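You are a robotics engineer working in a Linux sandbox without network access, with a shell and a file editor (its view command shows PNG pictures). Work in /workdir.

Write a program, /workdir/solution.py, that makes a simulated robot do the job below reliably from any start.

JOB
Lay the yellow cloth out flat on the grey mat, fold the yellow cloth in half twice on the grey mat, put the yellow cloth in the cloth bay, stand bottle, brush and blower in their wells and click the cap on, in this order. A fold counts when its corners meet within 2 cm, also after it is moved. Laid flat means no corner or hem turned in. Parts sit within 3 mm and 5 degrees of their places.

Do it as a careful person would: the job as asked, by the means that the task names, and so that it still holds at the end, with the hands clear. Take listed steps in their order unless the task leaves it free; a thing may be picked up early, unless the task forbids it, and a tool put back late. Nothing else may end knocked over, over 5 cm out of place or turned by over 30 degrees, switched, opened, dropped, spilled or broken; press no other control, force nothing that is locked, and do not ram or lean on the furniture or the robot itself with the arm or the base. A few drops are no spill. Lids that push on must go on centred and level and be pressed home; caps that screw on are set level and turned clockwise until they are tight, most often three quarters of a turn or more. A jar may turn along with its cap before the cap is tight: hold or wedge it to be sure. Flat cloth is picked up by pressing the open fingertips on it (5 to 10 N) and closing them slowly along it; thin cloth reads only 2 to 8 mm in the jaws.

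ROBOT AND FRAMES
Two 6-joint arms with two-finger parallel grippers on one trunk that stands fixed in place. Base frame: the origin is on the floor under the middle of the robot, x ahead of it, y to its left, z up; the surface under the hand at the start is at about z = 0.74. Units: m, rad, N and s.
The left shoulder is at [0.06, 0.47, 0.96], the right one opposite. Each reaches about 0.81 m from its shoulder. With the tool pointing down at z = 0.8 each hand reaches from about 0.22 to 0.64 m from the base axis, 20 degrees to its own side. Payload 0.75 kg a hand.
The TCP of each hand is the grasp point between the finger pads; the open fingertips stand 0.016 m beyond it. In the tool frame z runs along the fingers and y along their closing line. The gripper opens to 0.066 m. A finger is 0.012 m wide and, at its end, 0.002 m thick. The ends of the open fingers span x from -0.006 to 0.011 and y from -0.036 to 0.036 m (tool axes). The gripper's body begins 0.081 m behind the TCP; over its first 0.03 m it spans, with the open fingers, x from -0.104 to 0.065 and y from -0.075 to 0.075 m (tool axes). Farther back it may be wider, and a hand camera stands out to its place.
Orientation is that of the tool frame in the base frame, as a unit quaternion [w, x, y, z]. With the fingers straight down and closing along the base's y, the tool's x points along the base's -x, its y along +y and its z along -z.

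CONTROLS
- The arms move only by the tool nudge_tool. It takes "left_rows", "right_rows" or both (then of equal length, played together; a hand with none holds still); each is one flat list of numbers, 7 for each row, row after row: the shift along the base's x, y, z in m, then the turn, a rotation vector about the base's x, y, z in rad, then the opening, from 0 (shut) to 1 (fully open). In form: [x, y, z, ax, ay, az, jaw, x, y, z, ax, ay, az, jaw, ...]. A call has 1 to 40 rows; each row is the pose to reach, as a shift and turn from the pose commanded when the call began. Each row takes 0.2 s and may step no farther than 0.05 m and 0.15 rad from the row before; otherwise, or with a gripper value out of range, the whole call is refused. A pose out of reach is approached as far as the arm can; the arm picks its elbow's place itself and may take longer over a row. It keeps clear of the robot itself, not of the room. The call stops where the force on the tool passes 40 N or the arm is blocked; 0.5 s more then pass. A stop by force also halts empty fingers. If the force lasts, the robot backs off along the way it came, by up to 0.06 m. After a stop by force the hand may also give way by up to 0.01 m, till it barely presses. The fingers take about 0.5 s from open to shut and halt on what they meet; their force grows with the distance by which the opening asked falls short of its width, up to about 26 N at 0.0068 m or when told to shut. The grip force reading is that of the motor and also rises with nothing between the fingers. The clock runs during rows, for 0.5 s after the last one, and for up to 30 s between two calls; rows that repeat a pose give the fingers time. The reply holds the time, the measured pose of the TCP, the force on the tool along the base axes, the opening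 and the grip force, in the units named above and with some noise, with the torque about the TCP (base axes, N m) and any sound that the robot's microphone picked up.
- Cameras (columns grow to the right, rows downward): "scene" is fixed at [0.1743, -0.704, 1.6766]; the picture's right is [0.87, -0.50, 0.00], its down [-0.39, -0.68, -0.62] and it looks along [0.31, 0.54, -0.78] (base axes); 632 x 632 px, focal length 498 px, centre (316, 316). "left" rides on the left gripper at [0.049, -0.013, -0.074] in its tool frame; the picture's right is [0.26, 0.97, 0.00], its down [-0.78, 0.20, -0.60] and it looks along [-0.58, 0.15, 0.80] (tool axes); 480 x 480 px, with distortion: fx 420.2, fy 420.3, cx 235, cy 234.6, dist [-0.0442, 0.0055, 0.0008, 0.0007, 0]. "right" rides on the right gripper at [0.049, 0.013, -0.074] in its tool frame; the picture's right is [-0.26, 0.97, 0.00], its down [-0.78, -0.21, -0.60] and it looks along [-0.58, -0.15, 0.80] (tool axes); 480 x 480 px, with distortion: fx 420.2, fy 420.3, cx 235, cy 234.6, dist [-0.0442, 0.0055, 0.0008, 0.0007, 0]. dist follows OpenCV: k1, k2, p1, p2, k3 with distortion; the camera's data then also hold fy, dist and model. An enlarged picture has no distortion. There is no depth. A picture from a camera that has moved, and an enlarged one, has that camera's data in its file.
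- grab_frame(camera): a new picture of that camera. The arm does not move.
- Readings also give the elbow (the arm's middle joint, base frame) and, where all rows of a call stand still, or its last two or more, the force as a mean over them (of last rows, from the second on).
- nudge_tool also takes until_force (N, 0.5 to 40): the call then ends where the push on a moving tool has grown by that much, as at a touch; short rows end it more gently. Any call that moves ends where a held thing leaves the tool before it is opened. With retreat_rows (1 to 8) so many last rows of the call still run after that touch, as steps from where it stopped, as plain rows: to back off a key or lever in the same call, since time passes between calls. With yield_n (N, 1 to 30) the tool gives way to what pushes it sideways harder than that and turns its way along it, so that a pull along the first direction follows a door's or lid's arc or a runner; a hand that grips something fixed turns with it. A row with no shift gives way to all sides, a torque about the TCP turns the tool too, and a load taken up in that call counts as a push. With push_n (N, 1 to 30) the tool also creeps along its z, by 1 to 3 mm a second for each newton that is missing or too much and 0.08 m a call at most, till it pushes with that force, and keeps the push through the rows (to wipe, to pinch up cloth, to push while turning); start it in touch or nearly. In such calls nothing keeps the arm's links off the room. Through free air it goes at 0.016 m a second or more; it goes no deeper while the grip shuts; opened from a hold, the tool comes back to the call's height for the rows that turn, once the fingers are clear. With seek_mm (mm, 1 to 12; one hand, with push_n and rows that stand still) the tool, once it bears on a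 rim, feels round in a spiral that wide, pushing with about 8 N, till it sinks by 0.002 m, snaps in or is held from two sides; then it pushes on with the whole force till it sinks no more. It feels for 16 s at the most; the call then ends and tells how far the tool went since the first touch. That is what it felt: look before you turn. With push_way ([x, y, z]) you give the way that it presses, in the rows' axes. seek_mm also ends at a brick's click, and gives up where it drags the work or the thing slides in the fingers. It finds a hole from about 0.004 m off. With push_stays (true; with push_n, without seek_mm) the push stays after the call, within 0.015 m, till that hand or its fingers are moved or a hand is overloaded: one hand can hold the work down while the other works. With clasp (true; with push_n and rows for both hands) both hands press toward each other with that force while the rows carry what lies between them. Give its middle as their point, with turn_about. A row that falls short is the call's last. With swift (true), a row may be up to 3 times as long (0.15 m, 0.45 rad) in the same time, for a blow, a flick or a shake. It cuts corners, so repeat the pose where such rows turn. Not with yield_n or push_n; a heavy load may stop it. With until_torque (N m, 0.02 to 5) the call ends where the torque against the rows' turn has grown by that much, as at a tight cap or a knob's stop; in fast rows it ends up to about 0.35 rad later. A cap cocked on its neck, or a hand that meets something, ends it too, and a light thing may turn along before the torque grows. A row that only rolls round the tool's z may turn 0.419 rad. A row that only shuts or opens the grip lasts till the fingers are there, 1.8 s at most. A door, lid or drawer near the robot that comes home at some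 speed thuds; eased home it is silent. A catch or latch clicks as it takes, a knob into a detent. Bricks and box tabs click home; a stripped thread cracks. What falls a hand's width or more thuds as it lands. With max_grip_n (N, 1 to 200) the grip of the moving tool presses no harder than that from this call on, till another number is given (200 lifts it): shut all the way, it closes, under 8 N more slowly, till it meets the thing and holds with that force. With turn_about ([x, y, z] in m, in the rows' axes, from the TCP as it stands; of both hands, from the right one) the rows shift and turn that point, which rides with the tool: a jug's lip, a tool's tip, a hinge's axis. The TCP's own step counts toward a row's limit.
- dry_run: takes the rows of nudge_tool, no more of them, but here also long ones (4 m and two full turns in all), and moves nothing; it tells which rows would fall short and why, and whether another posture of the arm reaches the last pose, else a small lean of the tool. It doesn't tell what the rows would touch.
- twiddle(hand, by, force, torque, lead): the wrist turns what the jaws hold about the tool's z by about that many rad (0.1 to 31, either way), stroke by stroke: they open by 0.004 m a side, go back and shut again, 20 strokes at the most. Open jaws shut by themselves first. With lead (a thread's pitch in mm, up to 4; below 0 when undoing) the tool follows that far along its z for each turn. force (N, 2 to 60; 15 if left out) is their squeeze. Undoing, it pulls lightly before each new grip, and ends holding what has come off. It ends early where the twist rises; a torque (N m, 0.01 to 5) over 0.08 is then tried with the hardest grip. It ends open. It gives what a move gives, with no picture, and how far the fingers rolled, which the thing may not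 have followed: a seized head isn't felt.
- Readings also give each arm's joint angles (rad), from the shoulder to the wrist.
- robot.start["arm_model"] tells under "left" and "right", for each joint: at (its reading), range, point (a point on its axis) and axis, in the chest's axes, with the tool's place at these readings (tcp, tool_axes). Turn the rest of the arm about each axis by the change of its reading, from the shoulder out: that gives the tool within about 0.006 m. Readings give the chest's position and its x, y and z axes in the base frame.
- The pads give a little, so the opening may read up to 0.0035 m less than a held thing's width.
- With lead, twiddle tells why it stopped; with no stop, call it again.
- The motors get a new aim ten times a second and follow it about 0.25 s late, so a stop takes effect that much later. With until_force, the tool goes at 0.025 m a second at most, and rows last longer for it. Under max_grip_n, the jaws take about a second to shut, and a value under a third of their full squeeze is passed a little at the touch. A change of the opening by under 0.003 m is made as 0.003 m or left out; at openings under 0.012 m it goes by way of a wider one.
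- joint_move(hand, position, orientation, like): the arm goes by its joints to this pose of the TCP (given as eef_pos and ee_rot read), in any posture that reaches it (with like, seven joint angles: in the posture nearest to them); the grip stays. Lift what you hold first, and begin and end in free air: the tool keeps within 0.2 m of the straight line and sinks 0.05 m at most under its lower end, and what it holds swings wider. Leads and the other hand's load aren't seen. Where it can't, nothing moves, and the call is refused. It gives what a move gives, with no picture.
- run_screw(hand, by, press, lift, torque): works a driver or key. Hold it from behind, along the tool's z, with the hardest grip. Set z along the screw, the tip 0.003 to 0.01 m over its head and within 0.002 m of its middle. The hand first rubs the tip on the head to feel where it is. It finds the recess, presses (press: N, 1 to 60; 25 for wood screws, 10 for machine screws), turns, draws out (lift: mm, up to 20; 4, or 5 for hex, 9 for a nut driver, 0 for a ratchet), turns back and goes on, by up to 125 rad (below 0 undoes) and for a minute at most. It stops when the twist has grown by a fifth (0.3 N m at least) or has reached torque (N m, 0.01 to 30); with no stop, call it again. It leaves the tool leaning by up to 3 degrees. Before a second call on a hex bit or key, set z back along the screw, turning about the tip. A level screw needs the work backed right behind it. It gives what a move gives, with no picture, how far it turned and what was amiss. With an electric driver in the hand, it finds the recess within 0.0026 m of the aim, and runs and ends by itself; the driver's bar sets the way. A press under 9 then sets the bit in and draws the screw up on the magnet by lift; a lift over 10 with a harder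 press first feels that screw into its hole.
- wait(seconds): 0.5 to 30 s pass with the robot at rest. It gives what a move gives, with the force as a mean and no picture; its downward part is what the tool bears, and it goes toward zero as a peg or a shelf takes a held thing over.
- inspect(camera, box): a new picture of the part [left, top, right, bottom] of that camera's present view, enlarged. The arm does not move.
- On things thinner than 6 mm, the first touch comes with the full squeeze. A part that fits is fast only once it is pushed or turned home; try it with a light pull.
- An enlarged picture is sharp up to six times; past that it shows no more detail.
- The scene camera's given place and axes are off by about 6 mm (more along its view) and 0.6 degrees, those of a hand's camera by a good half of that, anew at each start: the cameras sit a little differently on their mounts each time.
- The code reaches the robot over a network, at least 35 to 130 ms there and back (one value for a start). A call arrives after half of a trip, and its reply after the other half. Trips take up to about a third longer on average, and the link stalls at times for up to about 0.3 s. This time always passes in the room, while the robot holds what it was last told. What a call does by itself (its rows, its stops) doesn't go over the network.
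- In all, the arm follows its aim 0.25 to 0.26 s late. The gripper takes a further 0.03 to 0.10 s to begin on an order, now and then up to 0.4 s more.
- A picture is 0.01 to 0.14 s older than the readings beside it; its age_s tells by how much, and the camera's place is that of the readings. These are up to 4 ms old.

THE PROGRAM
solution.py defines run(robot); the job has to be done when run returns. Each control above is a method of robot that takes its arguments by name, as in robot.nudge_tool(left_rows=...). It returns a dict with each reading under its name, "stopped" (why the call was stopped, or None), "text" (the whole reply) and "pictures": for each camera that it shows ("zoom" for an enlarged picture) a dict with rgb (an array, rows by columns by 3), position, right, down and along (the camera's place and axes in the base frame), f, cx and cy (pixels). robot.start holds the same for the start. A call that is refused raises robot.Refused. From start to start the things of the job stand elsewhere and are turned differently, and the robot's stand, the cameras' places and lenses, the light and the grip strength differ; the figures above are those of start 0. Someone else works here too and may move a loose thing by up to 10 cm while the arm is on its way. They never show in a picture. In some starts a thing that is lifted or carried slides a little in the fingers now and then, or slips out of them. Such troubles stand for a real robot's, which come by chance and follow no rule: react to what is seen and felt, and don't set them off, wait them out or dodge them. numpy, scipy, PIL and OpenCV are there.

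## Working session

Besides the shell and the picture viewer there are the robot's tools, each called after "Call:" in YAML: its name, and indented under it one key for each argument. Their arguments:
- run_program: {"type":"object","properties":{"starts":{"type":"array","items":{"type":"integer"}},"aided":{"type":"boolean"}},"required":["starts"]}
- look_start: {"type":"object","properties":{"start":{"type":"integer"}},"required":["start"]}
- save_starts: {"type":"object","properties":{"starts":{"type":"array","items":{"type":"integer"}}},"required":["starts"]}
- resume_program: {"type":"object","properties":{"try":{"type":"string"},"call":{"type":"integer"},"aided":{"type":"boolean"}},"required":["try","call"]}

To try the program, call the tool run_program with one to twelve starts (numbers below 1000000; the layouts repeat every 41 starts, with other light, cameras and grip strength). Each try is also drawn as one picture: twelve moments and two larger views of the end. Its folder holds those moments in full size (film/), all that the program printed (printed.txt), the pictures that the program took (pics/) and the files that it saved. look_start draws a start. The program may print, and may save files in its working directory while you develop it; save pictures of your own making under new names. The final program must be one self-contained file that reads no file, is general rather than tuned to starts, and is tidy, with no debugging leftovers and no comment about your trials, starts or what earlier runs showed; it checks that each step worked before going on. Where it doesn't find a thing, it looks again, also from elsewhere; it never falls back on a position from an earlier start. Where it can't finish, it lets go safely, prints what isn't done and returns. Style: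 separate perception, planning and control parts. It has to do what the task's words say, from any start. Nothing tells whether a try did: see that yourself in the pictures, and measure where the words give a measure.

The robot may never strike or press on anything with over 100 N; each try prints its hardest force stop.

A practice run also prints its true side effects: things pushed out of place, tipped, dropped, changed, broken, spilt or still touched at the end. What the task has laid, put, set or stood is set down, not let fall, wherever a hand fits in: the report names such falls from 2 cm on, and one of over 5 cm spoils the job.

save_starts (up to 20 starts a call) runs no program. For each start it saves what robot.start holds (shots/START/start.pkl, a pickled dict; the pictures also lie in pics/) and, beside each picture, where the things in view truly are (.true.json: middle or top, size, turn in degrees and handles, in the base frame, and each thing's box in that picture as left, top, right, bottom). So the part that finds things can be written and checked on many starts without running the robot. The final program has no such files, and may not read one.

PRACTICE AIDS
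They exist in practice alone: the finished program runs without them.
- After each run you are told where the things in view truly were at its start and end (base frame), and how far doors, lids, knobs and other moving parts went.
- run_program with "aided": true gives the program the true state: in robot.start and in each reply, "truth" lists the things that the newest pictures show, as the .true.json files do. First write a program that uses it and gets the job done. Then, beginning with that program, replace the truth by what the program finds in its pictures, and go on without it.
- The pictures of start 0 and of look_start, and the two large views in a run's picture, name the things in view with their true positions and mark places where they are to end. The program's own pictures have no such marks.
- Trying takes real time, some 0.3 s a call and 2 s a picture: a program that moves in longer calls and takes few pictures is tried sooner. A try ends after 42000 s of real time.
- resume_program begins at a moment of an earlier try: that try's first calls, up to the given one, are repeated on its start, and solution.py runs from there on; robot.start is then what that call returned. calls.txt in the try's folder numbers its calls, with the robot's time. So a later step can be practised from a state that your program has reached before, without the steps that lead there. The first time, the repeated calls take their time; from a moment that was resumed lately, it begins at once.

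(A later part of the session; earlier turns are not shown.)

```bash
cd /workdir; cat src/l_plan_cloth.py
```

```text
# ======================================================================================================
# Planning: holding and laying the cloth
# ======================================================================================================
LEANS = np.array([LEVEL] + [size * heading(k * np.pi / 6) for size in np.arange(0.08, 1.15, 0.08) for k in range(12)])


class Hold:
    """Where the fingertips are, the bearing that the hand faces, and the level vector that its fingers lean to."""

    def __init__(self, tip, facing, lean=LEVEL):
        self.tip, self.facing, self.lean = np.asarray(tip, float), facing, lean
        turn = rot_exp(np.cross(lean, UP)) @ tool_turn(facing)
        self.pose = Pose(self.tip - turn @ TIP, turn)

    @staticmethod
    def of(hand, pose):
        level = at_height(pose.r[:, 2], 0)
        lean = unit(level) * np.arctan2(norm(level), -pose.r[2, 2])
        home = bearing(pose.p - SHOULDER[hand])
        facing = bearing(-rot_exp(np.cross(UP, lean)) @ pose.r[:, 0])
        return Hold(pose(TIP), home + wrap(facing - home), lean)

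    def at(self, tip, lean=None):
        return Hold(tip, self.facing, self.lean if lean is None else lean)

    def towards(self, other, t):
        return Hold(*(a + t * (b - a) for a, b in zip((self.tip, self.facing, self.lean), (other.tip, other.facing, other.lean))))


def plan_pinch(room, hand, point, facing, slop=0.0, turn=0.0, joints=None, both_ways=True):
    """A hold with both fingertips level at the point, and its cost; None if there is none.

    The hand faces `facing` or its opposite within `slop`, and must be able to turn by `turn` afterwards."""
    home, options = bearing(point - SHOULDER[hand]), []
    for flip in (0, np.pi) if both_ways else (0,):
        for off in 0.15 * np.arange(-int(slop / 0.15), int(slop / 0.15) + 1):
            roll = wrap(facing + flip + off - home)
            twist = 0.12 * (abs(roll) + abs(roll + turn)) + 2 * max(0, abs(roll) - 2.2, abs(roll + turn) - 2.2)
            options += [(2 * abs(off) + abs(tilt) + twist, home + roll, tilt) for tilt in np.arange(-0.6, 0.85, 0.1)]
    for cost, facing, tilt in sorted(options):
        hold = Hold(point, facing, tilt * heading(facing))
        if all(room.admits(hand, pose, 0.045, 0.008, joints) is not None for pose in (hold.pose, hover_over(hold))):
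            return hold, cost
    return None


def hover_over(hold):
    return hold.pose.shifted(-0.05 * hold.pose.r[:, 2])


def plan_tip_pinch(room, hand, tip, turn=0.0, joints=None):
    """Pinch a tip from its two sides: a ridge that runs out to a corner does not curl it."""
    return plan_pinch(room, hand, tip.point - 0.018 * tip.out, bearing(tip.out), 0.95, turn, joints)


def plan_fold_pinches(room, points, turn, flips=(0, np.pi)):
    """Holds at two points that close across the line between them, leaned apart as far as the arms need."""
    inward = {hand: SIDE[hand] * unit(points["left"] - points["right"]) for hand in HANDS}
    options = {hand: [] for hand in HANDS}
    for hand, point in points.items():
        home = bearing(point - SHOULDER[hand])
        for roll in (wrap(bearing(inward[hand]) + flip - home) for flip in flips):
            twist = 0.12 * (abs(roll) + abs(roll + turn)) + 2 * max(0, abs(roll) - 2.4, abs(roll + turn) - 2.2)
            for lean in np.arange(-0.2, 0.95, 0.1):
                hold = Hold(point, home + roll, lean * inward[hand])
                ends = [room.admits(hand, pose, 0.04, 0.008) for pose in (hold.pose, hover_over(hold))]
                if all(q is not None for q in ends):
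                    options[hand].append((twist + (2 if hand == "left" else 1) * (abs(lean) + lean ** 2), hold, ends[0]))
    for left, right in sorted(product(*options.values()), key=lambda pair: pair[0][0] + pair[1][0]):
        if room.arms_apart({"left": left[2], "right": right[2]}) >= ARM_GAP + 0.015:
            return {"left": left[1], "right": right[1]}
    raise Failed("the cloth is out of reach")


def clear_hold(room, hand, hold, last=LEVEL, joints=None):
    """The hold, leaned no more than reach and clearance need; with the added lean and the joint readings."""
    for extra in LEANS[np.argsort(norm(LEANS) + 0.5 * norm(LEANS - last))]:
        leaned = hold.at(hold.tip, hold.lean + extra)
        q = room.admits(hand, leaned.pose, 0.022, 0.008, joints)
        if q is not None:
            return leaned, extra, q
    raise Failed(f"the {hand} hand cannot hold the cloth there")


def blend(first, last, t):
    """Holds on the way between two stages; two hands swing round their middle."""
    holds = {hand: first[hand].towards(hold, t) for hand, hold in last.items()}
    if len(holds) == 1:
        return holds
    a, b, now = (at_height(stage["left"].tip - stage["right"].tip, 0) for stage in (first, last, holds))
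    line = heading(bearing(a) + t * wrap(bearing(b) - bearing(a))) * ((1 - t) * norm(a) + t * norm(b))
    return {hand: hold.at(hold.tip - SIDE[hand] * (line - now) / 2) for hand, hold in holds.items()}


def plan_carry(room, joints, stages):
    """Poses that take the hands from their joint readings through stages of holds."""
    last = {hand: Hold.of(hand, room.calibration.arm[hand].tool(joints[hand])) for hand in stages[0]}
    poses, extras = {hand: [] for hand in last}, {hand: LEVEL for hand in last}
    for stage in stages:
        steps = 1 + int(max(max(norm(hold.tip - last[hand].tip) / 0.04, abs(hold.facing - last[hand].facing) / 0.25)
                            for hand, hold in stage.items()))
        for t in np.arange(1, steps + 1) / steps:
            holds = blend(last, stage, t)
            middle = np.mean([hold.tip for hold in holds.values()], 0)
            for apart in np.arange(0, 0.9, 0.12):
                found = {hand: clear_hold(room, hand, hold.at(hold.tip, hold.lean + apart * unit(at_height(middle - hold.tip, 0))),
                                          extras[hand], joints if len(holds) == 1 else None) for hand, hold in holds.items()}
                if len(holds) == 1 or room.arms_apart({hand: found[hand][2] for hand in HANDS}) >= ARM_GAP:
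                    break
            for hand, (hold, extras[hand], _) in found.items():
                poses[hand].append(hold.pose)
        last = stage
    return poses


def lay_stages(ends, way, length, travel, trail, fullness=1.6):
    """Stages that lay cloth, hanging `length` below the fingertips, along `way` and keep it taut meanwhile.

    Towards the end the fingers lean back at the cloth by `trail`."""
    angles = np.linspace(0, np.pi / 2, 9)
    curve = [(0.0, 1 + 0.03 / length)] + [(0.06 + 0.94 * np.sin(a) ** (2 / fullness), abs(np.cos(a)) ** (2 / fullness)) for a in angles]
    return [{hand: end.at(end.tip - travel * (1 - along) * way + high * length * UP, end.lean - trail * max(0, 1 - high) * way)
             for hand, end in ends.items()} for along, high in curve]


def can_hold(room, holds):
    try:
        return all(clear_hold(room, hand, hold) for hand, hold in holds.items())
    except Failed:
        return False


def edge_turn(tips):
    """The turn that brings the edge between the hands' tips across the robot."""
    return wrap(np.pi / 2 - bearing(tips["left"].point - tips["right"].point))


def freshness(tip, worn):
    """Corners that were just held are pleated, and better left to hang."""
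    return 1.0 if all(norm(tip.point - point) > 0.05 for point in worn) else 0.55 if tip.square else 0.35


def edge_candidates(outline, worn):
    """Pairs of tips, each with how likely they end one edge of the cloth and are good to hold."""
    pairs = []
    for a, b in permutations(outline.tips, 2):
        edge, span = outline.between(a, b), norm(b.point - a.point)
        if (0.23 if outline.area < 0.45 * CLOTH_SIDE ** 2 else 0.17) < span < 0.345 and len(edge) * outline.CELL < 1.5 * span:
            bulge = np.abs((edge - a.point) @ np.cross(unit(b.point - a.point), UP)).max()
            ends = np.prod([tip.score * (1 + 0.3 * tip.square) * freshness(tip, worn) for tip in (a, b)])
            pairs.append((ends * np.clip((span - 0.05) / 0.24, 0, 1) * np.exp(-(bulge / 0.055) ** 2), a, b))
    return [pair for pair in pairs if pair[0] > 0.07]


def apex_candidates(outline, ends):
    """With two opposite corners lying at `ends`: each of them with the point that lies farthest off their line."""
    offsets = (outline.points - ends[0]) @ np.cross(unit(ends[1] - ends[0]), UP)
    ends = [outline.tip_near(end) for end in ends]
    apexes = [outline.tip_near(outline.points[k]) for k in (offsets.argmin(), offsets.argmax()) if abs(offsets[k]) > 0.06]
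    return [(abs(offsets[apex.index]) * (0.5 + apex.score) * (0.5 + end.score), apex, end)
            for apex in apexes for end in ends if 0.15 < norm(apex.point - end.point) < 0.345]


def choose_pair(room, candidates):
    """The best of the pairs of tips that the hands can take, by hand; or None."""
    best = (0.0, None)
    for quality, a, b in sorted(candidates, key=lambda pair: -pair[0]):
        for tips in ({"left": a, "right": b}, {"left": b, "right": a}):
            turn = edge_turn(tips)
            if abs(turn) < 2.0 and quality > best[0]:
                plans = [plan_tip_pinch(room, hand, tip, turn) for hand, tip in tips.items()]
                if None not in plans and room.arms_apart({hand: room.calibration.arm[hand].joints(plan[0].pose)
                                                          for hand, plan in zip(tips, plans)}) > ARM_GAP:
                    value = quality * np.exp(-0.12 * (abs(turn) + plans[0][1] + plans[1][1]))
                    best = max(best, (value, tips), key=lambda option: option[0])
    return best[1]


def side_candidates(outline, square, worn):
    """The ends of each side of a cloth that lies about square, with how good they are to hold."""
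    tips = [outline.tip_near(outline.points[norm(outline.points - corner).argmin()]) for corner in square.corners]
    worth = [np.exp(-norm(tip.point - corner) / 0.05) * freshness(tip, worn) for tip, corner in zip(tips, square.corners)]
    return [(worth[k - 1] * worth[k], tips[k - 1], tips[k]) for k in range(4)]


def plan_stroke(room, hand, start, end):
    """Holds for the shut fingertips at both ends of a stroke; or None."""
    home = bearing(start - SHOULDER[hand])
    facing = home + wrap(bearing(end - start) + np.pi / 2 - home, np.pi)
    for lean in LEANS[norm(LEANS) < 0.9]:
        first, last = Hold(start, facing, lean), Hold(end, facing, lean)
        if all(room.admits(hand, pose, 0.0, 0.005) is not None for hold in (last, first) for pose in (hold.pose, hover_over(hold))):
            return first, last
    return None


def stroke_start(outline, square, corner):
    """Where a fingertip has a firm hold on the cloth beside a corner."""
    return outline.points[norm(outline.points - square.corners[corner]).argmin()] - 0.028 * square.outward(16 * corner)


def plan_drag(room, outline, square, middle):
    """Strokes beside the two leading corners that draw the cloth ahead or back, until it lies squared up at `middle`."""
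    mat, way, strokes = room.calibration.mat, np.sign((middle - square.pose.p)[0]), {}
    for hand, corner in zip(HANDS, (2, 1) if way > 0 else (3, 0)):
        start = stroke_start(outline, square, corner)
        end = middle + mat.r @ ([way * CLOTH_SIDE / 2, -SIDE[hand] * (CLOTH_SIDE / 2 + 0.001), 0] + square.pose.r.T @ (start - square.corners[corner]))
        options = (plan_stroke(room, hand, start - inset * AHEAD, end - inset * AHEAD) for inset in way * np.arange(0, 0.06, 0.006))
        strokes[hand] = next((stroke for stroke in options if stroke), None)
    if None in strokes.values():
        raise Failed("the cloth's corners are out of reach")
    return strokes


def plan_unskew(room, outline, square, skew):
    """Strokes that draw two opposite corners apart, so far as to take this much skew out of the cloth."""
    length, strokes = CLOTH_SIDE * abs(skew) / np.sqrt(8), {}
    for hand, corner in zip(HANDS, (3, 1) if skew > 0 else (2, 0)):
        start, out = stroke_start(outline, square, corner), square.outward(16 * corner)
        options = (plan_stroke(room, hand, start - inset * AHEAD, start + length * out - inset * AHEAD) for inset in np.arange(0, 0.08, 0.008))
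        strokes[hand] = next((stroke for stroke in options if stroke), None)
    if None in strokes.values():
        raise Failed("the cloth's corners are out of reach")
    return strokes


def plan_plough(room, hand, square, place, joints=None):
    """A hold from which one fingertip can sweep out to a place on the rim while the other holds the cloth; or None."""
    out = square.outward(place)
    start = square.rim[place] - np.clip(2 * square.lack[place] + 0.024, 0.056, 0.09) * out
    home = bearing(start - SHOULDER[hand])
    facing = home + wrap(bearing(out) + np.pi / 2 - home, np.pi)
    for tilt in sorted(np.arange(-0.5, 0.9, 0.1), key=abs):
        first = Hold(start, facing, tilt * heading(facing))
        last = first.at(start + JAW_SPAN / 2 * out)
        if all(room.admits(hand, pose, opening, 0.005, joints) is not None
               for hold, opening in ((last, JAW_SPAN), (first, 0.0)) for pose in (hold.pose, hover_over(hold))):
            return first
    return None


class Clamp:
    """A hand that comes from the side, for a grip on the cloth's two faces.

    The fingers lean by `lean` to the bearing `azimuth`; with `roll` at a quarter turn, one is over the other."""

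    def __init__(self, tip, azimuth, lean, roll):
        self.tip, self.azimuth, self.lean, self.roll = tip, azimuth, lean, roll
        self.pose = Hold(tip, azimuth + roll, lean * heading(azimuth)).pose

    @staticmethod
    def of(hand, pose):
        hold = Hold.of(hand, pose)
        return Clamp(hold.tip, bearing(hold.lean), norm(hold.lean), wrap(hold.facing - bearing(hold.lean)))


class Scoop:
    """The way of a clamp's lower fingertip in under an edge, near the end of a strip that runs along `way`."""

    def __init__(self, edge, inward, way, opening, depth, lean=0.8, slant=0.15):
        self.edge, self.inward, self.way, self.opening, self.depth = edge, inward, way, opening, depth
        self.lean, self.along = lean, np.cos(slant) * inward - np.sin(slant) * way

    def pose(self, depth, height):
        """With the lower fingertip so far inside the edge, and so high over the table."""
        upper = np.cos(self.lean) * self.along + np.sin(self.lean) * UP
        tip = at_height(self.edge + depth * self.inward, TABLE + height) + (self.opening / 2 + 0.002) * upper
        return Clamp(tip, bearing(self.along), self.lean, np.sign(np.cross(self.inward, self.way)[2]) * np.pi / 2).pose

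    @property
    def hover(self):
        return self.pose(-0.025, 0.035)


def plan_scoop(room, hand, *place):
    """The scoop with the first lean and slant that the arm can make."""
    for slant, lean in product((0.15, 0.0, 0.3, -0.15, -0.3), (0.8, 0.7)):
        scoop = Scoop(*place, lean, slant)
        if all(room.admits(hand, pose, scoop.opening, 0.0) is not None
               for pose in (scoop.pose(-0.016, 0.003), scoop.pose(scoop.depth, 0.003), scoop.hover)):
            return scoop
    raise Failed("the cloth's edge is out of reach")


def flip_poses(first, last, count=16):
    """Poses on a high arc from one clamp to another, rolling over on the way."""
    poses = []
    for t in np.arange(1, count + 1) / count:
        cosine, sine = np.cos(np.pi * t), abs(np.sin(np.pi * t))
        along, high = 0.5 - 0.5 * np.sign(cosine) * abs(cosine) ** 1.54, sine ** 1.54
        rolled = 0.5 + 0.5 * np.sign(2 * t - 1) * abs(2 * t - 1) ** 1.3
        poses.append(Clamp(first.tip + along * (last.tip - first.tip) + (0.5 * high * norm(last.tip - first.tip) + 0.006 * sine) * UP,
                           first.azimuth + along * wrap(last.azimuth - first.azimuth),
                           first.lean + t * (last.lean - first.lean) + 0.3 * high, first.roll + rolled * (last.roll - first.roll)).pose)
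    return poses


def plan_flip(room, hand, q, tip, scoop):
    """Poses that take a clamp from the joint readings q to `tip` and turn it over, as fully as the arm can; or None."""
    arm = room.calibration.arm[hand]
    first = Clamp.of(hand, arm.tool(q))
    options = product(np.arange(-0.1, 0.75, 0.1), (0.75, 0.85, 0.95, 1.05), np.arange(0, 0.75, 0.1))
    for slant, lean, short in sorted(options, key=lambda how: abs(how[0] - 0.15) + 0.5 * abs(how[1] - 0.85) + 0.8 * how[2]):
        last = Clamp(tip, bearing(np.cos(slant) * scoop.inward + np.sin(slant) * scoop.way), lean,
                     first.roll + np.sign(first.roll) * (np.pi - short))
        end = arm.joints(last.pose)
        if end is None or abs(end[5]) > 2.85 or arm.joints(last.pose.shifted(0.015 * unit(at_height(tip - SHOULDER[hand], 0)))) is None:
            continue
        if room.clearance(hand, end, 0.02) > 0.003:
            poses = flip_poses(first, last)
            path = straight_path(arm, q, poses)
            if path is not None and min(room.clearance(hand, step, 0.003) for step in path[::2]) > 0:
                return poses
    return None


def plan_edge_pinch(room, hand, edge, inward, opening):
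    """A hold with one fingertip on the table before a thick edge, and the other on top of the cloth."""
    home = bearing(edge - SHOULDER[hand])
    facing = home + wrap(bearing(inward) + np.pi / 2 - home, np.pi)
    for tilt in np.arange(0, 0.7, 0.1):
        hold = Hold(edge + (opening / 2 - 0.008) * inward + 0.003 * UP, facing, (0.02 + 0.006 / opening) * inward + tilt * heading(facing))
        if all(room.admits(hand, pose, opening, 0.005) is not None for pose in (hold.pose.shifted(0.03 * inward), hover_over(hold), hold.pose)):
            return hold
    raise Failed("the cloth's edge is out of reach")


def room_ahead(room, ys, gap):
    """How far ahead cloth may come at these places across the robot, with a gap to the leaflet."""
    normal, foot = room.leaflet.r[:, 0], room.leaflet.p
    return min(foot[0] - (gap + (y - foot[1]) * normal[1]) / normal[0] for y in ys)


def cloth_place(room, way):
    """The farthest (way 1) or nearest (-1) place for the flat cloth's middle: on the mat, and where both hands reach."""
    mat = room.calibration.mat
    y = np.clip(-0.06, mat.p[1] - 0.03, mat.p[1] + 0.03)
    reached = SHOULDER["left"][0] + np.sqrt(0.69 ** 2 - (SHOULDER["left"][1] - y - CLOTH_SIDE / 2 + 0.02) ** 2) + 0.03
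    far = min(mat.p[0] + 0.03, max(mat.p[0] - 0.022, reached - CLOTH_SIDE / 2),
              room_ahead(room, y + CLOTH_SIDE / 2 * np.array([1, -1]), 0.018) - CLOTH_SIDE / 2)
    near = mat.p[0] - 0.034
    return np.array([max(far, near) if way > 0 else near, y, TABLE])


def draw_goal(room, square, way, length):
    """Where to draw the cloth to; for a draw of this length back towards the robot it may leave the mat."""
    goal = cloth_place(room, way)
    if way < 0:
        goal[0] = max(min(goal[0], square.pose.p[0] - length), goal[0] - 0.028, 0.392)
    return goal


def strip_place(room):
    """Where the middle of the first fold is to lie, for the strip to be on the mat and both its ends in reach."""
    mat = room.calibration.mat
    y = min(-0.135, mat.p[1] + 0.035)
    x = min(0.44, room_ahead(room, (y, y + CLOTH_SIDE / 2), 0.035) - CLOTH_SIDE / 2)
    return np.array([max(x, mat.p[0] - 0.04, 0.405), y, TABLE])
```

```bash
cd /workdir; cat src/m_control.py; cat dev/jobs.py; cat queue/all.py; cat dev/runner.py
```

```text
# ======================================================================================================
# Control: moving the arms and taking pictures
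# ======================================================================================================
class Rig:
    """The robot. It follows paths of joint readings, with each joint's aim led by its sag and friction."""
    ROW_TIME, ROW_SHIFT, ROW_TURN, CALL_ROWS = 0.2, 0.048, 0.145, 40

    def __init__(self, robot):
        self.robot = robot
        self.calibration = self.room = None
        self.slack = {hand: np.zeros(6) for hand in HANDS}  # where each aim lies within its joint's friction, -1 to 1
        self.load = {hand: None for hand in HANDS}
        self.sounds = []
        self.read(robot.start)
        self.jaw = {hand: float(np.clip(self.opening[hand] / JAW_SPAN, 0, 1)) for hand in HANDS}

    def read(self, reply):
        self.reply = reply
        self.listen(reply)
        self.joints = {hand: np.array(reply[hand + "_joint angles"])[[0, 1, 3, 4, 5, 6]]
                       * [SIDE[hand], 1, 1, SIDE[hand], 1, SIDE[hand]] for hand in HANDS}
        self.opening = {hand: reply[hand + "_opening"] for hand in HANDS}
        self.force = {hand: np.array(reply.get(hand + "_mean force", reply[hand + "_wrist_force"])) for hand in HANDS}

    def listen(self, reply):
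        if reply.get("heard"):
            self.sounds.append(str(reply["heard"]))

    def arm(self, hand):
        return self.calibration.arm[hand] if self.calibration else ArmModel(hand, np.zeros(18))

    def tool(self, hand):
        return self.arm(hand).tool(self.joints[hand])

    def tip(self, hand):
        return self.tool(hand)(TIP)

    def view(self, camera, picture):
        view = View(camera, picture, self.joints, self.opening)
        if self.calibration:
            view.pose = self.calibration.camera_pose(view)
        return view

    def look(self, camera, box=None):
        if box is None:
            reply = self.robot.grab_frame(camera=camera)
        else:
            reply = self.robot.inspect(camera=camera, box=[int(round(edge)) for edge in box])
        self.listen(reply)
        return self.view(camera, next(iter(reply["pictures"].values())))

    def wait(self, seconds):
        self.read(self.robot.wait(seconds=seconds))

    def aim(self, hand, q):
        sag, friction = servo_lead(hand, q)
        return q + sag + 0.9 * friction * self.slack[hand]

    def timed(self, paths, speed):
        """The paths at one point a row, eased in and out."""
        costs = []
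        for hand, path in paths.items():
            poses = [forward(hand, q) for q in path]
            gaps = np.array([a.gap(b) for a, b in zip(poses, poses[1:])])
            costs += [gaps[:, 0] / speed, gaps[:, 1] / min(0.65, 8 * speed), np.abs(np.diff(path, axis=0)).max(1) / 0.9]
        clock = np.r_[0, np.cumsum(np.max(costs, 0) / self.ROW_TIME + 1e-6)]
        ramp = 2.5 if speed > 0.06 else 1.0
        for count in range(1, 2000):
            pace = np.minimum(1, np.minimum(np.arange(count) + 1, count - np.arange(count)) / ramp)
            if pace.sum() >= clock[-1]:
                break
        places = np.interp(np.cumsum(pace) / pace.sum() * clock[-1], clock, np.arange(len(clock)))
        return {hand: resample(path, places) for hand, path in paths.items()}

    def play(self, tracks, jaws=None, **options):
        """Send the hands through joint readings, one a row. `jaws`: an opening for each row, by hand."""
        count = len(next(iter(tracks.values())))
        aims = {}
        for hand, track in tracks.items():
            last = self.joints[hand]
            aims[hand] = [np.r_[self.aim(hand, last), self.jaw[hand]]]
            for q, jaw in zip(track, (jaws or {}).get(hand, [self.jaw[hand]] * count)):
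                self.slack[hand] = np.clip(self.slack[hand] + (q - last) / 0.0012, -1, 1)
                aims[hand].append(np.r_[self.aim(hand, q), jaw])
                last = q
        places = [0.0]
        for k in range(count):
            gaps = np.array([forward(hand, rows[k]).gap(forward(hand, rows[k + 1])) for hand, rows in aims.items()])
            pieces = int((gaps / [self.ROW_SHIFT, self.ROW_TURN]).max()) + 1
            places += list(k + np.arange(1, pieces + 1) / pieces)
        aims = {hand: resample(rows, places) for hand, rows in aims.items()}
        for first in range(0, len(places) - 1, self.CALL_ROWS):
            rows = {}
            for hand, part in aims.items():
                origin = forward(hand, part[first])
                rows[hand] = [(pose.p - origin.p, rot_log(pose.r @ origin.r.T), row[6])
                              for row in part[first + 1:first + 1 + self.CALL_ROWS] for pose in [forward(hand, row)]]
            if self.send(rows, **options):
                break
        return self.reply["stopped"]

    def send(self, rows, **options):
        """One call with rows of (shift, turn, opening) by hand. Gives why it was stopped, or None."""
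        flat = {hand + "_rows": [float(v) for shift, turn, jaw in part for v in (*shift, *turn, np.clip(jaw, 0, 1))]
                for hand, part in rows.items()}
        self.read(self.robot.nudge_tool(**flat, **options))
        for hand, part in rows.items():
            self.jaw[hand] = float(part[-1][2])
        return self.reply["stopped"]

    def follow(self, paths, speed=0.2, hold=0, jaws=None, **options):
        """Follow paths together; `jaws` are openings taken up on the way."""
        tracks = {hand: np.vstack([track] + [track[-1]] * hold) for hand, track in self.timed(stretch_paths(paths), speed).items()}
        rows = {hand: [jaw] * len(tracks[hand]) for hand, jaw in (jaws or {}).items()}
        return self.play(tracks, rows, **options)

    def glide(self, poses, speed=0.15, **options):
        """Move along straight lines. `poses`: for each hand a list of the same length."""
        last, counts = {hand: self.tool(hand) for hand in poses}, []
        for stage in zip(*poses.values()):
            counts.append(max(steps_between(last[hand], pose) for hand, pose in zip(poses, stage)))
            last = dict(zip(poses, stage))
        paths = {hand: straight_path(self.arm(hand), self.joints[hand], way, counts) for hand, way in poses.items()}
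        if any(path is None for path in paths.values()):
            raise Failed("a pose is out of reach")
        return self.follow(paths, speed, **options)

    def shift(self, shifts, speed, jaws=None):
        """Shift each hand by the first of its shifts that it can reach; failing that, as far as the arm gets."""
        poses = {hand: next(([pose] for by in options for pose in [self.tool(hand).shifted(by)]
                             if straight_path(self.arm(hand), self.joints[hand], [pose]) is not None), None)
                 for hand, options in shifts.items()}
        try:
            if None not in poses.values():
                return self.glide(poses, speed, jaws=jaws)
        except Failed:
            pass
        return self.send({hand: [(t * options[0], LEVEL, (jaws or self.jaw)[hand]) for t in np.linspace(0.2, 1, 5)]
                          for hand, options in shifts.items()})

    def withdraw(self, hands, by=0.055):
        """Draw the hands back along their fingers, and towards their shoulders if reach demands it."""
        self.shift({hand: [by * (share * unit(at_height(SHOULDER[hand] - tool.p, 0)) - tool.r[:, 2]) for share in np.arange(0, 1.6, 0.2)]
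                    for hand in hands for tool in [self.tool(hand)]}, 0.08)

    def route(self, goals):
        """Stages of paths to the goals: both hands at once if they pass each other, else one after the other."""
        choices = [tee(free_paths(self.room, hand, self.joints[hand], goal, self.opening[hand], self.load[hand]), 1)[0]
                   for hand, goal in goals.items()]
        least = min(0.02, self.room.arms_apart(self.joints) - 0.003, self.room.arms_apart({**self.joints, **goals}) - 0.003)
        for count in (1, None):
            for paths in product(*(islice(copy(choice), count) for choice in choices)):
                paths = dict(zip(goals, paths))
                for groups in ([list(goals)], [[hand] for hand in goals], [[hand] for hand in reversed(goals)]):
                    joints, stages, gap = dict(self.joints), [], np.inf
                    for group in groups:
                        stages.append(stretch_paths({hand: paths[hand] for hand in group}))
                        for step in zip(*stages[-1].values()):
                            joints.update(zip(group, step))
                            gap = min(gap, self.room.arms_apart(joints))
                    if gap >= least:
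                        return stages
        return None

    def travel(self, goals, speed=0.22, jaws=None, **options):
        """Go to joint readings by a free way, if need be by way of the resting poses."""
        if not goals:
            return
        stages = self.route(goals)
        for hand in goals:
            detour = None if stages else self.route({hand: resting_joints(self.room, hand)})
            if detour:
                self.follow(detour[0], speed)
                stages = self.route(goals)
        if not stages:
            raise Failed("the arms have no free way")
        for stage in stages:
            if self.follow(stage, speed, jaws={hand: jaw for hand, jaw in (jaws or {}).items() if hand in stage}, **options):
                raise Failed("an arm was stopped on its way: " + self.reply["stopped"])

    def settle(self, poses, within=0.001, tries=4):
        """Correct the hands' poses in free air until they are there."""
        for _ in range(tries):
            goals = {hand: self.arm(hand).joints(pose, self.joints[hand]) for hand, pose in poses.items()
                     if np.dot(self.tool(hand).gap(pose), [1, 0.06]) > within}
            goals = {hand: np.array([q, q]) for hand, q in goals.items() if q is not None}
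            if not goals:
                break
            self.play(goals)

    def grip(self, jaws, rows=1, **options):
        """Bring the jaws to these openings, evenly over so many rows, with the arms still."""
        return self.send({hand: [(np.zeros(3), np.zeros(3), value) for value in np.linspace(self.jaw[hand], jaw, rows + 1)[1:]]
                          for hand, jaw in jaws.items()}, **options)

    def sight(self, targets, distance, **how):
        """Pictures of a target from each named hand."""
        goals = {}
        for hand, target in targets.items():
            others = {**self.joints, **goals} if goals or len(targets) == 1 else None
            goal = plan_view(self.room, hand, target, distance, others, load=self.load[hand], **how)
            if goal is not None:
                goals[hand] = goal
        return self.look_from(goals)

    def look_from(self, goals):
        """Take the hands to these joint readings, and a picture from each."""
        self.travel(goals, hold=1, jaws={hand: 1.0 for hand in goals if self.load[hand] is None})
        return [self.learn(hand) for hand in goals]

    def learn(self, hand):
        """A picture from a hand. As long as the case is untouched, it also improves the calibration."""
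        view = self.look(hand)
        if self.room.pushed_case is None:
            self.calibration.add(view)
        return view

    def rest(self, *hands):
        self.travel({hand: resting_joints(self.room, hand) for hand in hands})
class TimeUp(Exception): pass
def begin(limit=600,parts=False):
    global w,pw
    dev_start(d,rig,False); robot.rig=rig
    if parts: watch_parts(d)
    pw=PartWork(rig,d.views); os.environ.get('MOCK') or pw.clear_the_way(); d.p('cleared')
    w=d.work=ClothWork(rig); watch_cloth(d); d.limit=limit
    w.rounds=30; w.travel=.34; w.fullness=1.15; w.plough_lean=.02; w.lead=-.003; w.beyond=0.; w.wider=0.; w.high=.02
    o0=w.outline
    def lim(*a,**kw):
        o=w.last=o0(*a,**kw)
        if d.stage=='spread' and d.clock>d.limit: raise TimeUp
        return o
    w.outline=lim
def rel():
    C=d.cloth()[0]; return r3(C-C.mean(0)*[1,1,0]-[0,0,TABLE])
def pairs(sh):
    """far and near corner pairs of a strip, lower one first"""
    K=d.cloth()[0]; order=np.argsort(K@sh.ahead); return [p[np.argsort(K[p,2])] for p in (order[2:],order[:2])]
def f1(o):
    d.stage='f1'; C0=d.cloth()[0]; w.fold_first(Sheet(o)); o=w.outline(distance=.38); sh=Sheet(o); K=d.cloth()[0]; R=np.array([sh.ahead,sh.across,UP]).T
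    d.P('f1 lead',w.lead,'top-bottom far/near',*[r3((K[p[1]]-K[p[0]])@R) for p in pairs(sh)],'sheet',r3(sh.sides),r3(sh.ragged),r3(sh.blunt),d.n); return o,max(norm(K[p[0]]-K[p[1]]) for p in pairs(sh))
def f2(o,truth=True):
    d.stage='f2'; sh=Sheet(o); far,near=pairs(sh); K0=d.cloth()[0]; R=np.array([sh.ahead,sh.across,UP]).T
    def show(what):
        K=d.cloth()[0]; m=K0[far].mean(0)*[1,1,0]+[0,0,TABLE]; d.p(what,'far',r3((K[far]-m)@R),'near',r3((K[near]-m)@R),[rig.opening[h] for h in HANDS])
    def shift(strip,flips):
        [rig.look(h) for h in HANDS]; show('late'); moved=at_height((d.cloth()[0]-K0)[far].mean(0),0); d.events.append(dict(kind='late',n=d.n,corners=strip.corners,moved=moved,C=d.cloth()[0],far=far)); d.p('far end moved',r3(moved))
        return moved if truth else LEVEL
    def let_out(scoops):
        [rig.look(h) for h in HANDS]; d.zoom(rig.tip('left')-.06*AHEAD-.06*LEFTWARD,.17); show('down'); ClothWork.let_out(w,scoops); rig.look('left'); show('out')
    w.far_end_shift=shift; w.let_out=let_out
    w.fold_second(sh); o=w.outline(distance=.3); K=d.cloth()[0]; sh=Sheet(o); d.zoom(o.centre,.13)
    d.P('f2',(w.beyond,w.wider,w.high),'max',max(misses(K)),'near-far',r3((K[near].mean(0)-K[far].mean(0))@R),'sheet',r3(sh.sides),r3(sh.ragged),r3(sh.blunt),d.n); return o,max(misses(K))/1000
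def st(o):
    d.stage='st'; pw.find_case(); w.stow(Sheet(o)); o=w.outline(['right'],.3,BAY_FLOOR+.004); d.P('st max',max(misses(d.cloth()[0])),r3(rig.room.case.inv()(d.cloth()[0]).mean(0)),'outline',r3(np.abs(rig.room.case.inv()(o.points))[:,:2].max(0))); rig.room.bay_filled=True; return o
def guarded(f,*a):
    try: return f(*a)
    except Failed as e:
        d.P('FAILED',d.stage,e,[x.name for x in traceback.extract_tb(sys.exc_info()[2])[1:] if 'devrun' not in x.filename][-4:])
        try: w.put_down()
        except Failed as e2: d.P('put down failed',e2); w.release(.6)
def iron_in(o,q,place):
    out=q.outward(place); start=o.points[norm(o.points-q.rim[place]).argmin()]-.008*out; L=2*q.lack[place]+.008
    for h in sorted(HANDS,key=lambda h:norm(start-SHOULDER[h])):
        s=plan_stroke(rig.room,h,start,start-L*out)
        if s: w.stroke({h:s}); d.p('ACT iron',place,r3(q.lack[place])); return True
def corner_truth(q,place):
    C=d.cloth()[0]; c=C[norm(C-q.rim[place]).argmin()]; return c[2]-TABLE,norm((c-q.rim[place])[:2])
def long_sign(q):
    C=d.cloth()[0]; return 1 if norm(q.corners-C[0]).argmin()%2==0 else -1
def spread2(over):
    steps,way,treated=[],1,[]
    while True:
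        o=w.outline(); q=Square(o,way*AHEAD) if o.area>.62*CLOTH_SIDE**2 else None
        q=q if q is not None and q.support>.3 else None
        try:
            if q is None or len(steps)>=9 or q.support<.42 or q.lack.max()>(.06 if steps else .11):
                steps,way,treated=[],1,[]; w.spread_once(o,q); continue
            faults=q.faults(.008+.0005*len(steps)); d.p('   true corners',[tuple(r3(np.array(corner_truth(q,p)))) for p in (0,16,32,48)],'long',long_sign(q))
            ends={p:np.sign(q.rim[p][0]-q.pose.p[0]) for p in faults}
            todo=[p for p in faults if p%16==0 and treated.count(p)<2 and steps and q.lack[p]>.0105]
            if todo and steps[-1]!='iron':
                under=[p for p in todo if corner_truth(q,p)[0]<.0022 and corner_truth(q,p)[1]>1.4*q.lack[p]]
                if under: treated.append(under[0]); steps.append('iron'); iron_in(o,q,under[0]); last=under[0]
                else: treated+=todo; steps.append('plough'); w.plough(q,todo)
            elif not steps or steps[-1]=='iron' or any(p%16 for p in faults) or not w.on_mat(q.corners):
                way=-np.sign(q.rim[last][0]-q.pose.p[0]) if steps and steps[-1]=='iron' else -ends[max(faults,key=lambda p:q.lack[p])] if faults and steps else 1
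                goals={x:draw_goal(rig.room,q,x,.01+2*q.lack.max()) for x in (1,-1)}
                way=way if way*(goals[way]-q.pose.p)[0]>.012 else -way
                steps.append('draw'); w.draw(o,q,goals[way])
            elif over is not None and 'unskew' not in steps:
                steps.append('unskew'); w.unskew(o,q,q.skew+long_sign(q)*np.radians(over))
            elif abs(q.skew)>np.radians(2.2) and steps.count('unskew')<3:
                steps.append('unskew'); w.unskew(o,q,q.skew)
            else: d.P('steps',steps,'skew %.1f'%(np.degrees(q.skew)*long_sign(q)),r3(q.lack[::16])); return o
        except Failed as e:
            d.P('spreading:',e); w.put_down()
def parts():
    d.stage='parts'
    for n in PROFILES:
        if d.clock>d.limit+60: break
        try: pw.seat(n)
        except Failed as e: d.P('PART FAILED',n,e); break
S=[0,2,4,5,7,8,10,11,12,13,14,16]; k=S.index(seed) if seed in S else 1
begin(400,True)
w.fullness=1.25; w.plough_lean=.02; w.lead=-.0055; w.high=[.008,.014][k%2]; w.beyond=-.004; w.wider=-.003
over=[None,2.,4.][k%3]
d.P('cfg',over,w.high)
while True:
    d.stage='spread'; t=d.clock
    try: o=spread2(over); d.P('FLAT after %d'%(d.clock-t),d.cloth()[1],*true_shape(d.cloth()[0]))
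    except TimeUp: o=w.last; d.P('timeup',d.cloth()[1],*true_shape(d.cloth()[0]))
    if o.area<.9*CLOTH_SIDE**2: break
    r=guarded(f1,o)
    if r and r[1]<.04:
        r=guarded(f2,r[0],False)
        if r and r[1]<.045 and guarded(st,r[0]): parts()
        break
    if d.clock>d.limit-120: break
    w.worn=[]
import sys; sys.path.insert(0,'/workdir/dev')
from devrun import *
def run(robot):
    seed=seed_of(); name=None
    for f in sorted(glob.glob(f'/workdir/queue/{seed}_*.py')):
        try: os.rename(f,f+'.taken'); name=f; break
        except OSError: pass
    code=open(name+'.taken').read() if name else open('/workdir/queue/all.py').read()
    open('job.py','w').write(code); print(name,time.strftime('%X'))
    d=Log(robot); rig=Rig(robot); G=dict(globals(),d=d,rig=rig,robot=robot,seed=seed,rng=np.random.default_rng(seed))
    try: exec(compile(open('/workdir/dev/jobs.py').read(),'jobs.py','exec'),G); exec(compile(code,'job.py','exec'),G)
    except Exception as e:
        d.P('ERR',[(f.filename.split("/")[-1],f.lineno) for f in traceback.extract_tb(sys.exc_info()[2])[1:] if 'devrun' not in f.filename],repr(e))
    finally: d.save()
```

```bash
cd /workdir; cat dev/devrun.py; cat dev/hangs.py dev/story.py dev/seq.py dev/corners2.py; which gcc cc g++ clang; python -c "import numba" ; pip list 2>/dev/null | head -40
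```

```text
"""logging harness around src"""
import sys,time,traceback; sys.path.insert(0,'/workdir/dev')
from exp import *
import lib
class Log:
    def __init__(s,robot):
        s.robot=robot; s.truth={}; s.L=[]; s.t0=time.time(); s.f=open('log.txt','w'); s.g=open('trace.txt','w'); s.clock=0; s.n=0; s.stage='start'; s.rig=None; s.events=[]
        s.note(robot.start)
        for n in ('nudge_tool','wait','grab_frame','inspect'):
            def wrapf(f):
                def g(**k):
                    r=f(**k); s.n+=1; s.note(r); s.trace(k,r); return r
                return g
            setattr(robot,n,wrapf(getattr(robot,n)))
        look=Rig.look
        def look2(rig,cam,box=None):
            v=look(rig,cam,box); s.L.append(dict(v=v,stage=s.stage,n=s.n,clock=s.clock,truth=dict(s.truth))); return v
        Rig.look=look2
    def note(s,r):
        s.clock=r.get('clock',s.clock)
        for t in r.get('truth') or []: s.truth[t['name']]=t
        if r.get('stopped'): s.p('STOP',r['stopped'])
        for k in r:
            if 'sound' in k or 'hear' in k: s.p('SOUND',k,r[k])
        if any(x in r.get('text','') for x in ('click','thud','sound','heard')): s.p('TEXT',[l for l in r['text'].split('\n') if any(x in l for x in ('click','thud','sound','heard'))],[k for k in r if not k.startswith(('left','right'))])
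    def trace(s,k,r):
        if 'left_wrist_force' in r: print(s.n,'%.1f'%s.clock,{a:(len(b)//7 if a.endswith('rows') else b) for a,b in k.items()},*[(h[0],r3(r[h+'_eef_pos']),[round(x) for x in r[h+'_wrist_force']],r[h+'_opening']) for h in HANDS],r.get('stopped') or '',file=s.g,flush=True)
    def p(s,*a): print('[%d %.0f]'%(s.n,s.clock),' '.join(map(str,a)).replace('np.float64','').replace('np.True_','True').replace('np.False_','False'),file=s.f,flush=True)
    def P(s,*a): s.p(*a); print('[%.0f]'%s.clock,*a)
    def mine(s,p): return s.rig.calibration.case(np.array(p)-np.r_[s.bay,0])
    def cloth(s):
        t=s.truth['yellow cloth']; return s.mine(t['own_corners']),t['lies_open']
    def wrap(s,cls,name,after=None,before=None):
        f=getattr(cls,name)
        def g(self,*a,**k):
            if before: before(self,*a,**k)
            try: r=f(self,*a,**k)
            except Exception as e: s.p(name,'raised',repr(e)); raise
            if after: after(self,r,*a,**k)
            return r
        setattr(cls,name,g)
    def zoom(s,c,r=.3):
        v=s.scene; px=v.project(c); h=min(r*v.focal[0]/norm(c-v.pose.p),315); px=np.clip(px,h,631-h)
        return s.rig.look('scene',[px[0]-h,px[1]-h,px[0]+h,px[1]+h])
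    def save(s):
        out=[]
        for e in s.L:
            d=e['v'].__dict__.copy(); d['pose']=(d['pose'].p,d['pose'].r); d['read']=(d['read'].p,d['read'].r); d['rgb']=cv2.imencode('.png',d['rgb'])[1].tobytes()
            out.append({**{k:v for k,v in e.items() if k!='v'},'view':d})
        cal=s.rig.calibration; lf=s.rig.room.leaflet
        pickle.dump(dict(L=out,cal=(cal.rough,cal.errors,cal.covariance),bay=getattr(s,'bay',None),events=s.events,leaflet=(lf.p,lf.r)),open('dev.pkl','wb'))
        print('real',round(time.time()-s.t0))
def load_dev(run):
    D=pickle.load(open(f'/workdir/runs/{run}/dev.pkl','rb'))
    cal=Calibration(D['cal'][0][:3],D['cal'][0][3:]); cal.adopt(D['cal'][1]); cal.covariance=D['cal'][2]; D['cal']=cal
    for e in D['L']:
        v=View.__new__(View); v.__dict__.update(e['view']); v.pose=Pose(*v.pose); v.read=Pose(*v.read); v.rgb=cv2.imdecode(np.frombuffer(v.rgb,np.uint8),1); e['v']=v
    D['mine']=lambda p: cal.case(np.array(p)-np.r_[D['bay'],0])
    return D
def dev_start(d,rig,parts=True):
    d.rig=rig; d.bay=np.array(d.truth['cloth bay']['top'][:2]); d.views=views=survey(rig); cal=rig.calibration
    d.scene=[v for v in views if v.camera=='scene'][0]; lf=rig.room.leaflet
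    d.p('doubt',[round(cal.doubt(h,cal.mat([0,.1*-SIDE[h],.78]))*1000,1) for h in HANDS],len(views),len(cal.sightings),'leaflet',r3(cal.mat.inv()(lf.p)),round(np.degrees(bearing(lf.r[:,0]))))
    if parts: true_parts(d)
def true_shape(C):
    """side lengths, skew in degrees, heights"""
    K=C[np.argsort([bearing(c-C.mean(0)) for c in C])]; D=norm((K[:2]-K[2:])[:,:2])
    return 'sides',r3(norm((K-np.roll(K,-1,0))[:,:2])),'skew %.1f'%np.degrees((D[0]-D[1])/CLOTH_SIDE/2**.5),'z',r3(K[:,2]-TABLE),'at',r3(C.mean(0)[:2])
def watch_cloth(d):
    def state(): C,o=d.cloth(); return r3(C),o
    def held(w): 
        C=d.cloth()[0]; return {h[0]:(int(norm(C-w.rig.tip(h)).argmin()),r3(norm(C-w.rig.tip(h)).min()),r3(w.rig.tip(h)),w.rig.opening[h]) for h in w.held}
    d.held=held
    def after_outline(w,o,*a,**k):
        C,op=d.cloth(); d.events.append(dict(kind='outline',stage=d.stage,n=d.n,points=o.points,known=o.known,centre=o.centre,area=o.area,C=C,open=op,tips=[(t.index,t.point,t.out,t.angles) for t in o.tips]))
        if d.stage=='spread' and o.area>.7*CLOTH_SIDE**2: d.p('outline area %.2f'%(o.area/CLOTH_SIDE**2),'open',op,*true_shape(C))
        else: d.p('outline area %.2f'%(o.area/CLOTH_SIDE**2),state(),[(round(t.score,2),int(norm(C-t.point).argmin()),r3(norm((C-t.point)[:,:2]).min())) for t in o.tips if t.score>.2])
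        if d.stage!='spread':
            sh=Sheet(o); d.p('   sheet',r3(sh.sides),'ragged',r3(sh.ragged),'blunt',r3(sh.blunt))
    d.wrap(ClothWork,'outline',after_outline)
    d.wrap(Square,'faults',lambda q,r,a:d.p('   square support %.2f skew %.1f'%(q.support,np.degrees(q.skew)),'corners',r3(q.lack[::16]),'faults',{int(k):r3(q.lack[k]) for k in r}))
    d.wrap(ClothWork,'pinch',lambda w,r,*a,**k:d.p('pinched',held(w),state()),lambda w,holds,jaws,*a,**k:d.p('pinch',{h[0]:(r3(x.tip),round(x.facing,2),round(norm(x.lean),2),jaws[h]) for h,x in holds.items()}))
    d.wrap(ClothWork,'carry',lambda w,r,*a,**k:d.p('carried',held(w),state()))
    d.wrap(ClothWork,'stretch',lambda w,r,*a,**k:d.p('stretched',r3(r),held(w)))
    d.wrap(ClothWork,'release',lambda w,r,*a,**k:d.p('released',state()))
    def laid(w,r,*a,**k): d.p('ACT spread_once',{a:round(float(b),3) for a,b in getattr(w,'v',{}).items()},'fullness',w.fullness,'travel',w.travel); w.v={}
    d.wrap(ClothWork,'spread_once',laid)
    d.wrap(ClothWork,'draw',lambda w,r,o,q,m:d.p('ACT draw',r3((m-q.pose.p)[:2])))
    d.wrap(ClothWork,'unskew',lambda w,r,o,q,s:d.p('ACT unskew %.1f'%np.degrees(s)))
    d.wrap(ClothWork,'slip_out',lambda w,r,h,s:(w.rig.look(h),d.p('slipped out',h,state())))
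    d.wrap(ClothWork,'plough',lambda w,r,q,p:d.p('ACT plough',[int(x) for x in p],'lean',w.plough_lean))
    d.wrap(ClothWork,'stroke',None,lambda w,S:d.p('stroke',{h[0]:(r3(a.tip[:2]),r3(b.tip[:2]),round(norm(a.lean),2)) for h,(a,b) in S.items()}))
    d.wrap(ClothWork,'pinch_edge',lambda w,r,*a,**k:d.p('pinched',held(w),state()),lambda w,*a:d.p('pinch edge',state()))
    d.wrap(ClothWork,'scoop',lambda w,r,h,s:(d.p('scooped',h,r3(w.rig.tip(h)),w.rig.opening[h],state()),w.rig.look(h)))
    def hang(rig,r,*a,**k):
        if d.work.held: d.p('hang',held(d.work),state()); d.zoom(np.mean([rig.tip(h) for h in d.work.held],0)-.1*UP,.27)
    d.wrap(Rig,'wait',hang)
def misses(C):
    D=norm(C[:,None]-C[None]); return r3(D[np.triu_indices(4,1)])

def dev_resume(d,rig,run):
    """take the calibration of an earlier try"""
    d.rig=rig
    if isinstance(run,int): cal=load_cal(run); d.bay=cal.bay; pic=pickle.load(open(f'/workdir/dev/cal_{run}.pkl','rb'))[4]; lf=None
    else: D=load_dev(run); cal=D['cal']; d.bay=D['bay']; lf=Pose(*D['leaflet']); pic=pickle.load(open(f'/workdir/shots/{int(run.split("start")[1])}/start.pkl','rb'))['pictures']['scene']
    rig.calibration=cal; rig.room=Room(cal); d.scene=rig.view('scene',pic)
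    for h in HANDS:
        if d.robot.start[h+'_grasp_force']>5: rig.jaw[h]=0.
    if lf is not None: rig.room.leaflet,rig.room.leaflet_half=lf,LEAFLET_HALF+.02
    rig.look('scene'); true_parts(d)
def watch_parts(d):
    def true(n):
        t=d.truth.get(FULL[n]); 
        return (d.mine(t['centre']),round(t['tilt'],1)) if t else (np.zeros(3),None)
    def err(part): c,tilt=true(part.name); return 'err',(np.round((part.middle-c)*1e4)/10).tolist(),'tilt',tilt,'seen',round(np.degrees(np.arccos(np.clip(part.axis[2],-1,1))),1)
    d.perr=err
    def case_err(w):
        t=d.truth['cloth bay']; c=d.mine(t['top']); return r3((w.room.case.p-c)[:2]),r3((c-w.calibration.case.p)[:2])
    d.wrap(PartWork,'examine',lambda w,r,n:d.p('examined',n,r3(w.calibration.case.inv()(r.middle)[:2]),*err(r)))
    d.wrap(PartWork,'search',lambda w,r,n:d.P('searched',n,*err(r)))
    d.wrap(PartWork,'pick',lambda w,r,g:d.p('picked',g.part.name,'pitch',g.pitch,'opening',w.rig.opening['right'],w.rig.reply['right_grasp_force'],'held',r3(w.held.p)))
    d.wrap(PartWork,'look_in_hand',lambda w,r,p,lifted=True:d.p('in hand' if lifted else 'gripped','case',case_err(w),(np.round(w.held.p*1e4)/10).tolist(),*err(Part(p.name,w.rig.tool('right')@w.held))))
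    d.wrap(PartWork,'let_go',lambda w,r,g:d.p('let go',g.part.name,r3(w.calibration.case.inv()(w.room.parts[g.part.name].pose.p))))
    d.wrap(PartWork,'sits',lambda w,r,n,*a:d.P('sits',n,r,'true',(np.round((true(n)[0]-seat_of(w.room,n).middle)*1e4)/10).tolist(),true(n)[1]))
    d.wrap(PartWork,'find_case',lambda w,r:d.p('case',case_err(w)))
    d.wrap(PartWork,'press_cap'); d.wrap(PartWork,'sink'); d.wrap(PartWork,'set_aside')
"""python hangs.py out cols size batch which: scene zooms while hanging"""
from corners2 import *
T=[]
for run in sorted(glob.glob(f'/workdir/runs/{sys.argv[4]}_start*')):
    D=load_dev(run.split('/')[-1]); L=[e for e in D['L'] if e['v'].camera=='scene' and e['stage']=='spread' and np.array(e['truth']['yellow cloth']['own_corners'])[:,2].max()>.95]
    for i in eval(sys.argv[5]):
        if i>=len(L): continue
        e=L[i]; C=D['mine'](e['truth']['yellow cloth']['own_corners']); img=np.ascontiguousarray(e['v'].rgb.copy())
        for k,p in enumerate(e['v'].project(C)): cv2.circle(img,tuple(int(x) for x in p),4,(255,0,0),-1); cv2.putText(img,str(k),(int(p[0])+6,int(p[1])),0,.8,(255,0,0),2)
        T.append((img,'%s %.0f %s'%(run.split('start')[-1],e['clock'],r3(norm(C-np.roll(C,-1,0))))))
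montage([t[0] for t in T],sys.argv[1],int(sys.argv[2]),int(sys.argv[3]),[t[1] for t in T])
import sys,re
for a in sys.argv[1:]:
    run=a.split(':')[0].replace('_','_start'); lo,hi=[float(x) for x in (a.split(':')+['0','9999'])[1:3]] if a.count(':')==2 else (0,9999)
    print('==',a); line=''
    for l in open(f'/workdir/runs/{run}/log.txt'):
        m=re.match(r'\[(\d+) (\d+)\] +(.*)',l)
        if not m or not lo<=float(m[2])<=hi: continue
        t,s=m[2],m[3]
        if s.startswith('pinched'): line+=' pinch '+' '.join('%s%s@%s/%.1f'%(h,c,dd,float(o)*1000) for h,c,dd,o in re.findall(r"'(\w)': \((\d), (\d+), \[.*?\], ([\d.]+)\)",s))
        elif s.startswith('stretched'): line+=' str '+s.split()[1]
        elif s.startswith('outline'):
            m2=re.match(r'outline area ([\d.]+) open ([\d.]+) sides (\[.*?\]) skew (\S+) z (\[.*?\])',s)
            line+=f'\n {t}: A{m2[1]} sk{m2[4]} z{m2[5]}'.replace(', ',',') if m2 else f'\n {t}: A'+s.split()[2]
        elif s.startswith('square'): line+=' '+re.sub(r'square support ([\d.]+) skew (\S+) corners (\[.*?\]) faults (.*)',r'sup\1 q\2 \3 \4',s).replace(', ',',').replace(': ',':')
        elif s.startswith('true corners'): line+=' T'+str([int(b) for a_,b in re.findall(r'\((-?\d+), (\d+)\)',s)]).replace(' ','')
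        elif s.startswith('ACT'): line+=' => '+('lay'+(' FLIP' if "'flip': 1" in s else '' if 'flip' in s else ' (opposite)') if 'spread_once' in s else s[4:].split(' lean')[0])
        elif s.startswith(('spreading','STOP','FAILED')): line+=' !!'+s[:60]
    print(line[1:])
"""python seq.py out RUN from to cols size"""
import sys; sys.path.insert(0,'/workdir/dev')
from devrun import *
T=[]
for a in sys.argv[4:]:
    run,lo,hi=a.split(':')[:3]; cams=(a.split(':')+['lrs'])[3]; D=load_dev(run.replace('_','_start'))
    T+=[(e['v'].rgb,f"{run} {e['clock']:.0f} {e['v'].camera}") for e in D['L'] if float(lo)<=e['clock']<=float(hi) and e['v'].camera[0] in cams]
montage([t[0] for t in T],sys.argv[1],int(sys.argv[2]),int(sys.argv[3]),[t[1] for t in T]); print(len(T))
"""python corners2.py out RUN:clock ...: close top views of the four corners"""
import sys; sys.path.insert(0,'/workdir/dev')
from sheet import *
def views_at(D,n):
    L=D['L']; i=[k for k,e in enumerate(L) if e['n']==n][0]; e=L[i]; vs=[e['v']]; j=i-1
    while j>=0 and L[j]['v'].camera!='scene' and np.allclose(L[j]['truth']['yellow cloth']['own_corners'],e['truth']['yellow cloth']['own_corners'],atol=.002) and len(vs)<5: vs.append(L[j]['v']); j-=1
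    return vs
def event_at(D,clock):
    ck={e['n']:e['clock'] for e in D['L']}
    return min([e for e in D['events'] if e['kind']=='outline' and e['n'] in ck],key=lambda e:abs(ck[e['n']]-clock))
if __name__=='__main__':
    T=[];cache={}
    for a in sys.argv[4:]:
        run,clock=a.split(':'); run=run.replace('_','_start'); D=cache[run]=cache.get(run) or load_dev(run); E=event_at(D,float(clock)); vs=views_at(D,E['n'])
        img,to=topimg(vs,D['cal'],E['centre'],float(sys.argv[3]),float(sys.argv[3])/250)
        for k,c in enumerate(E['C']): cv2.circle(img,to(c),2,(255,0,0),-1); cv2.putText(img,str(int((c[2]-TABLE)*1000)),tuple(np.add(to(c),6)),0,.45,(255,0,0),1)
        T.append((img,a))
    montage([t[0] for t in T],sys.argv[1],int(sys.argv[2]),500,[t[1] for t in T])which: no gcc in (/usr/local/sbin:/usr/local/bin:/usr/sbin:/usr/bin:/sbin:/bin)
which: no cc in (/usr/local/sbin:/usr/local/bin:/usr/sbin:/usr/bin:/sbin:/bin)
which: no g++ in (/usr/local/sbin:/usr/local/bin:/usr/sbin:/usr/bin:/sbin:/bin)
which: no clang in (/usr/local/sbin:/usr/local/bin:/usr/sbin:/usr/bin:/sbin:/bin)
Traceback (most recent call last):
  File "<string>", line 1, in <module>
    import numba
ModuleNotFoundError: No module named 'numba'
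```

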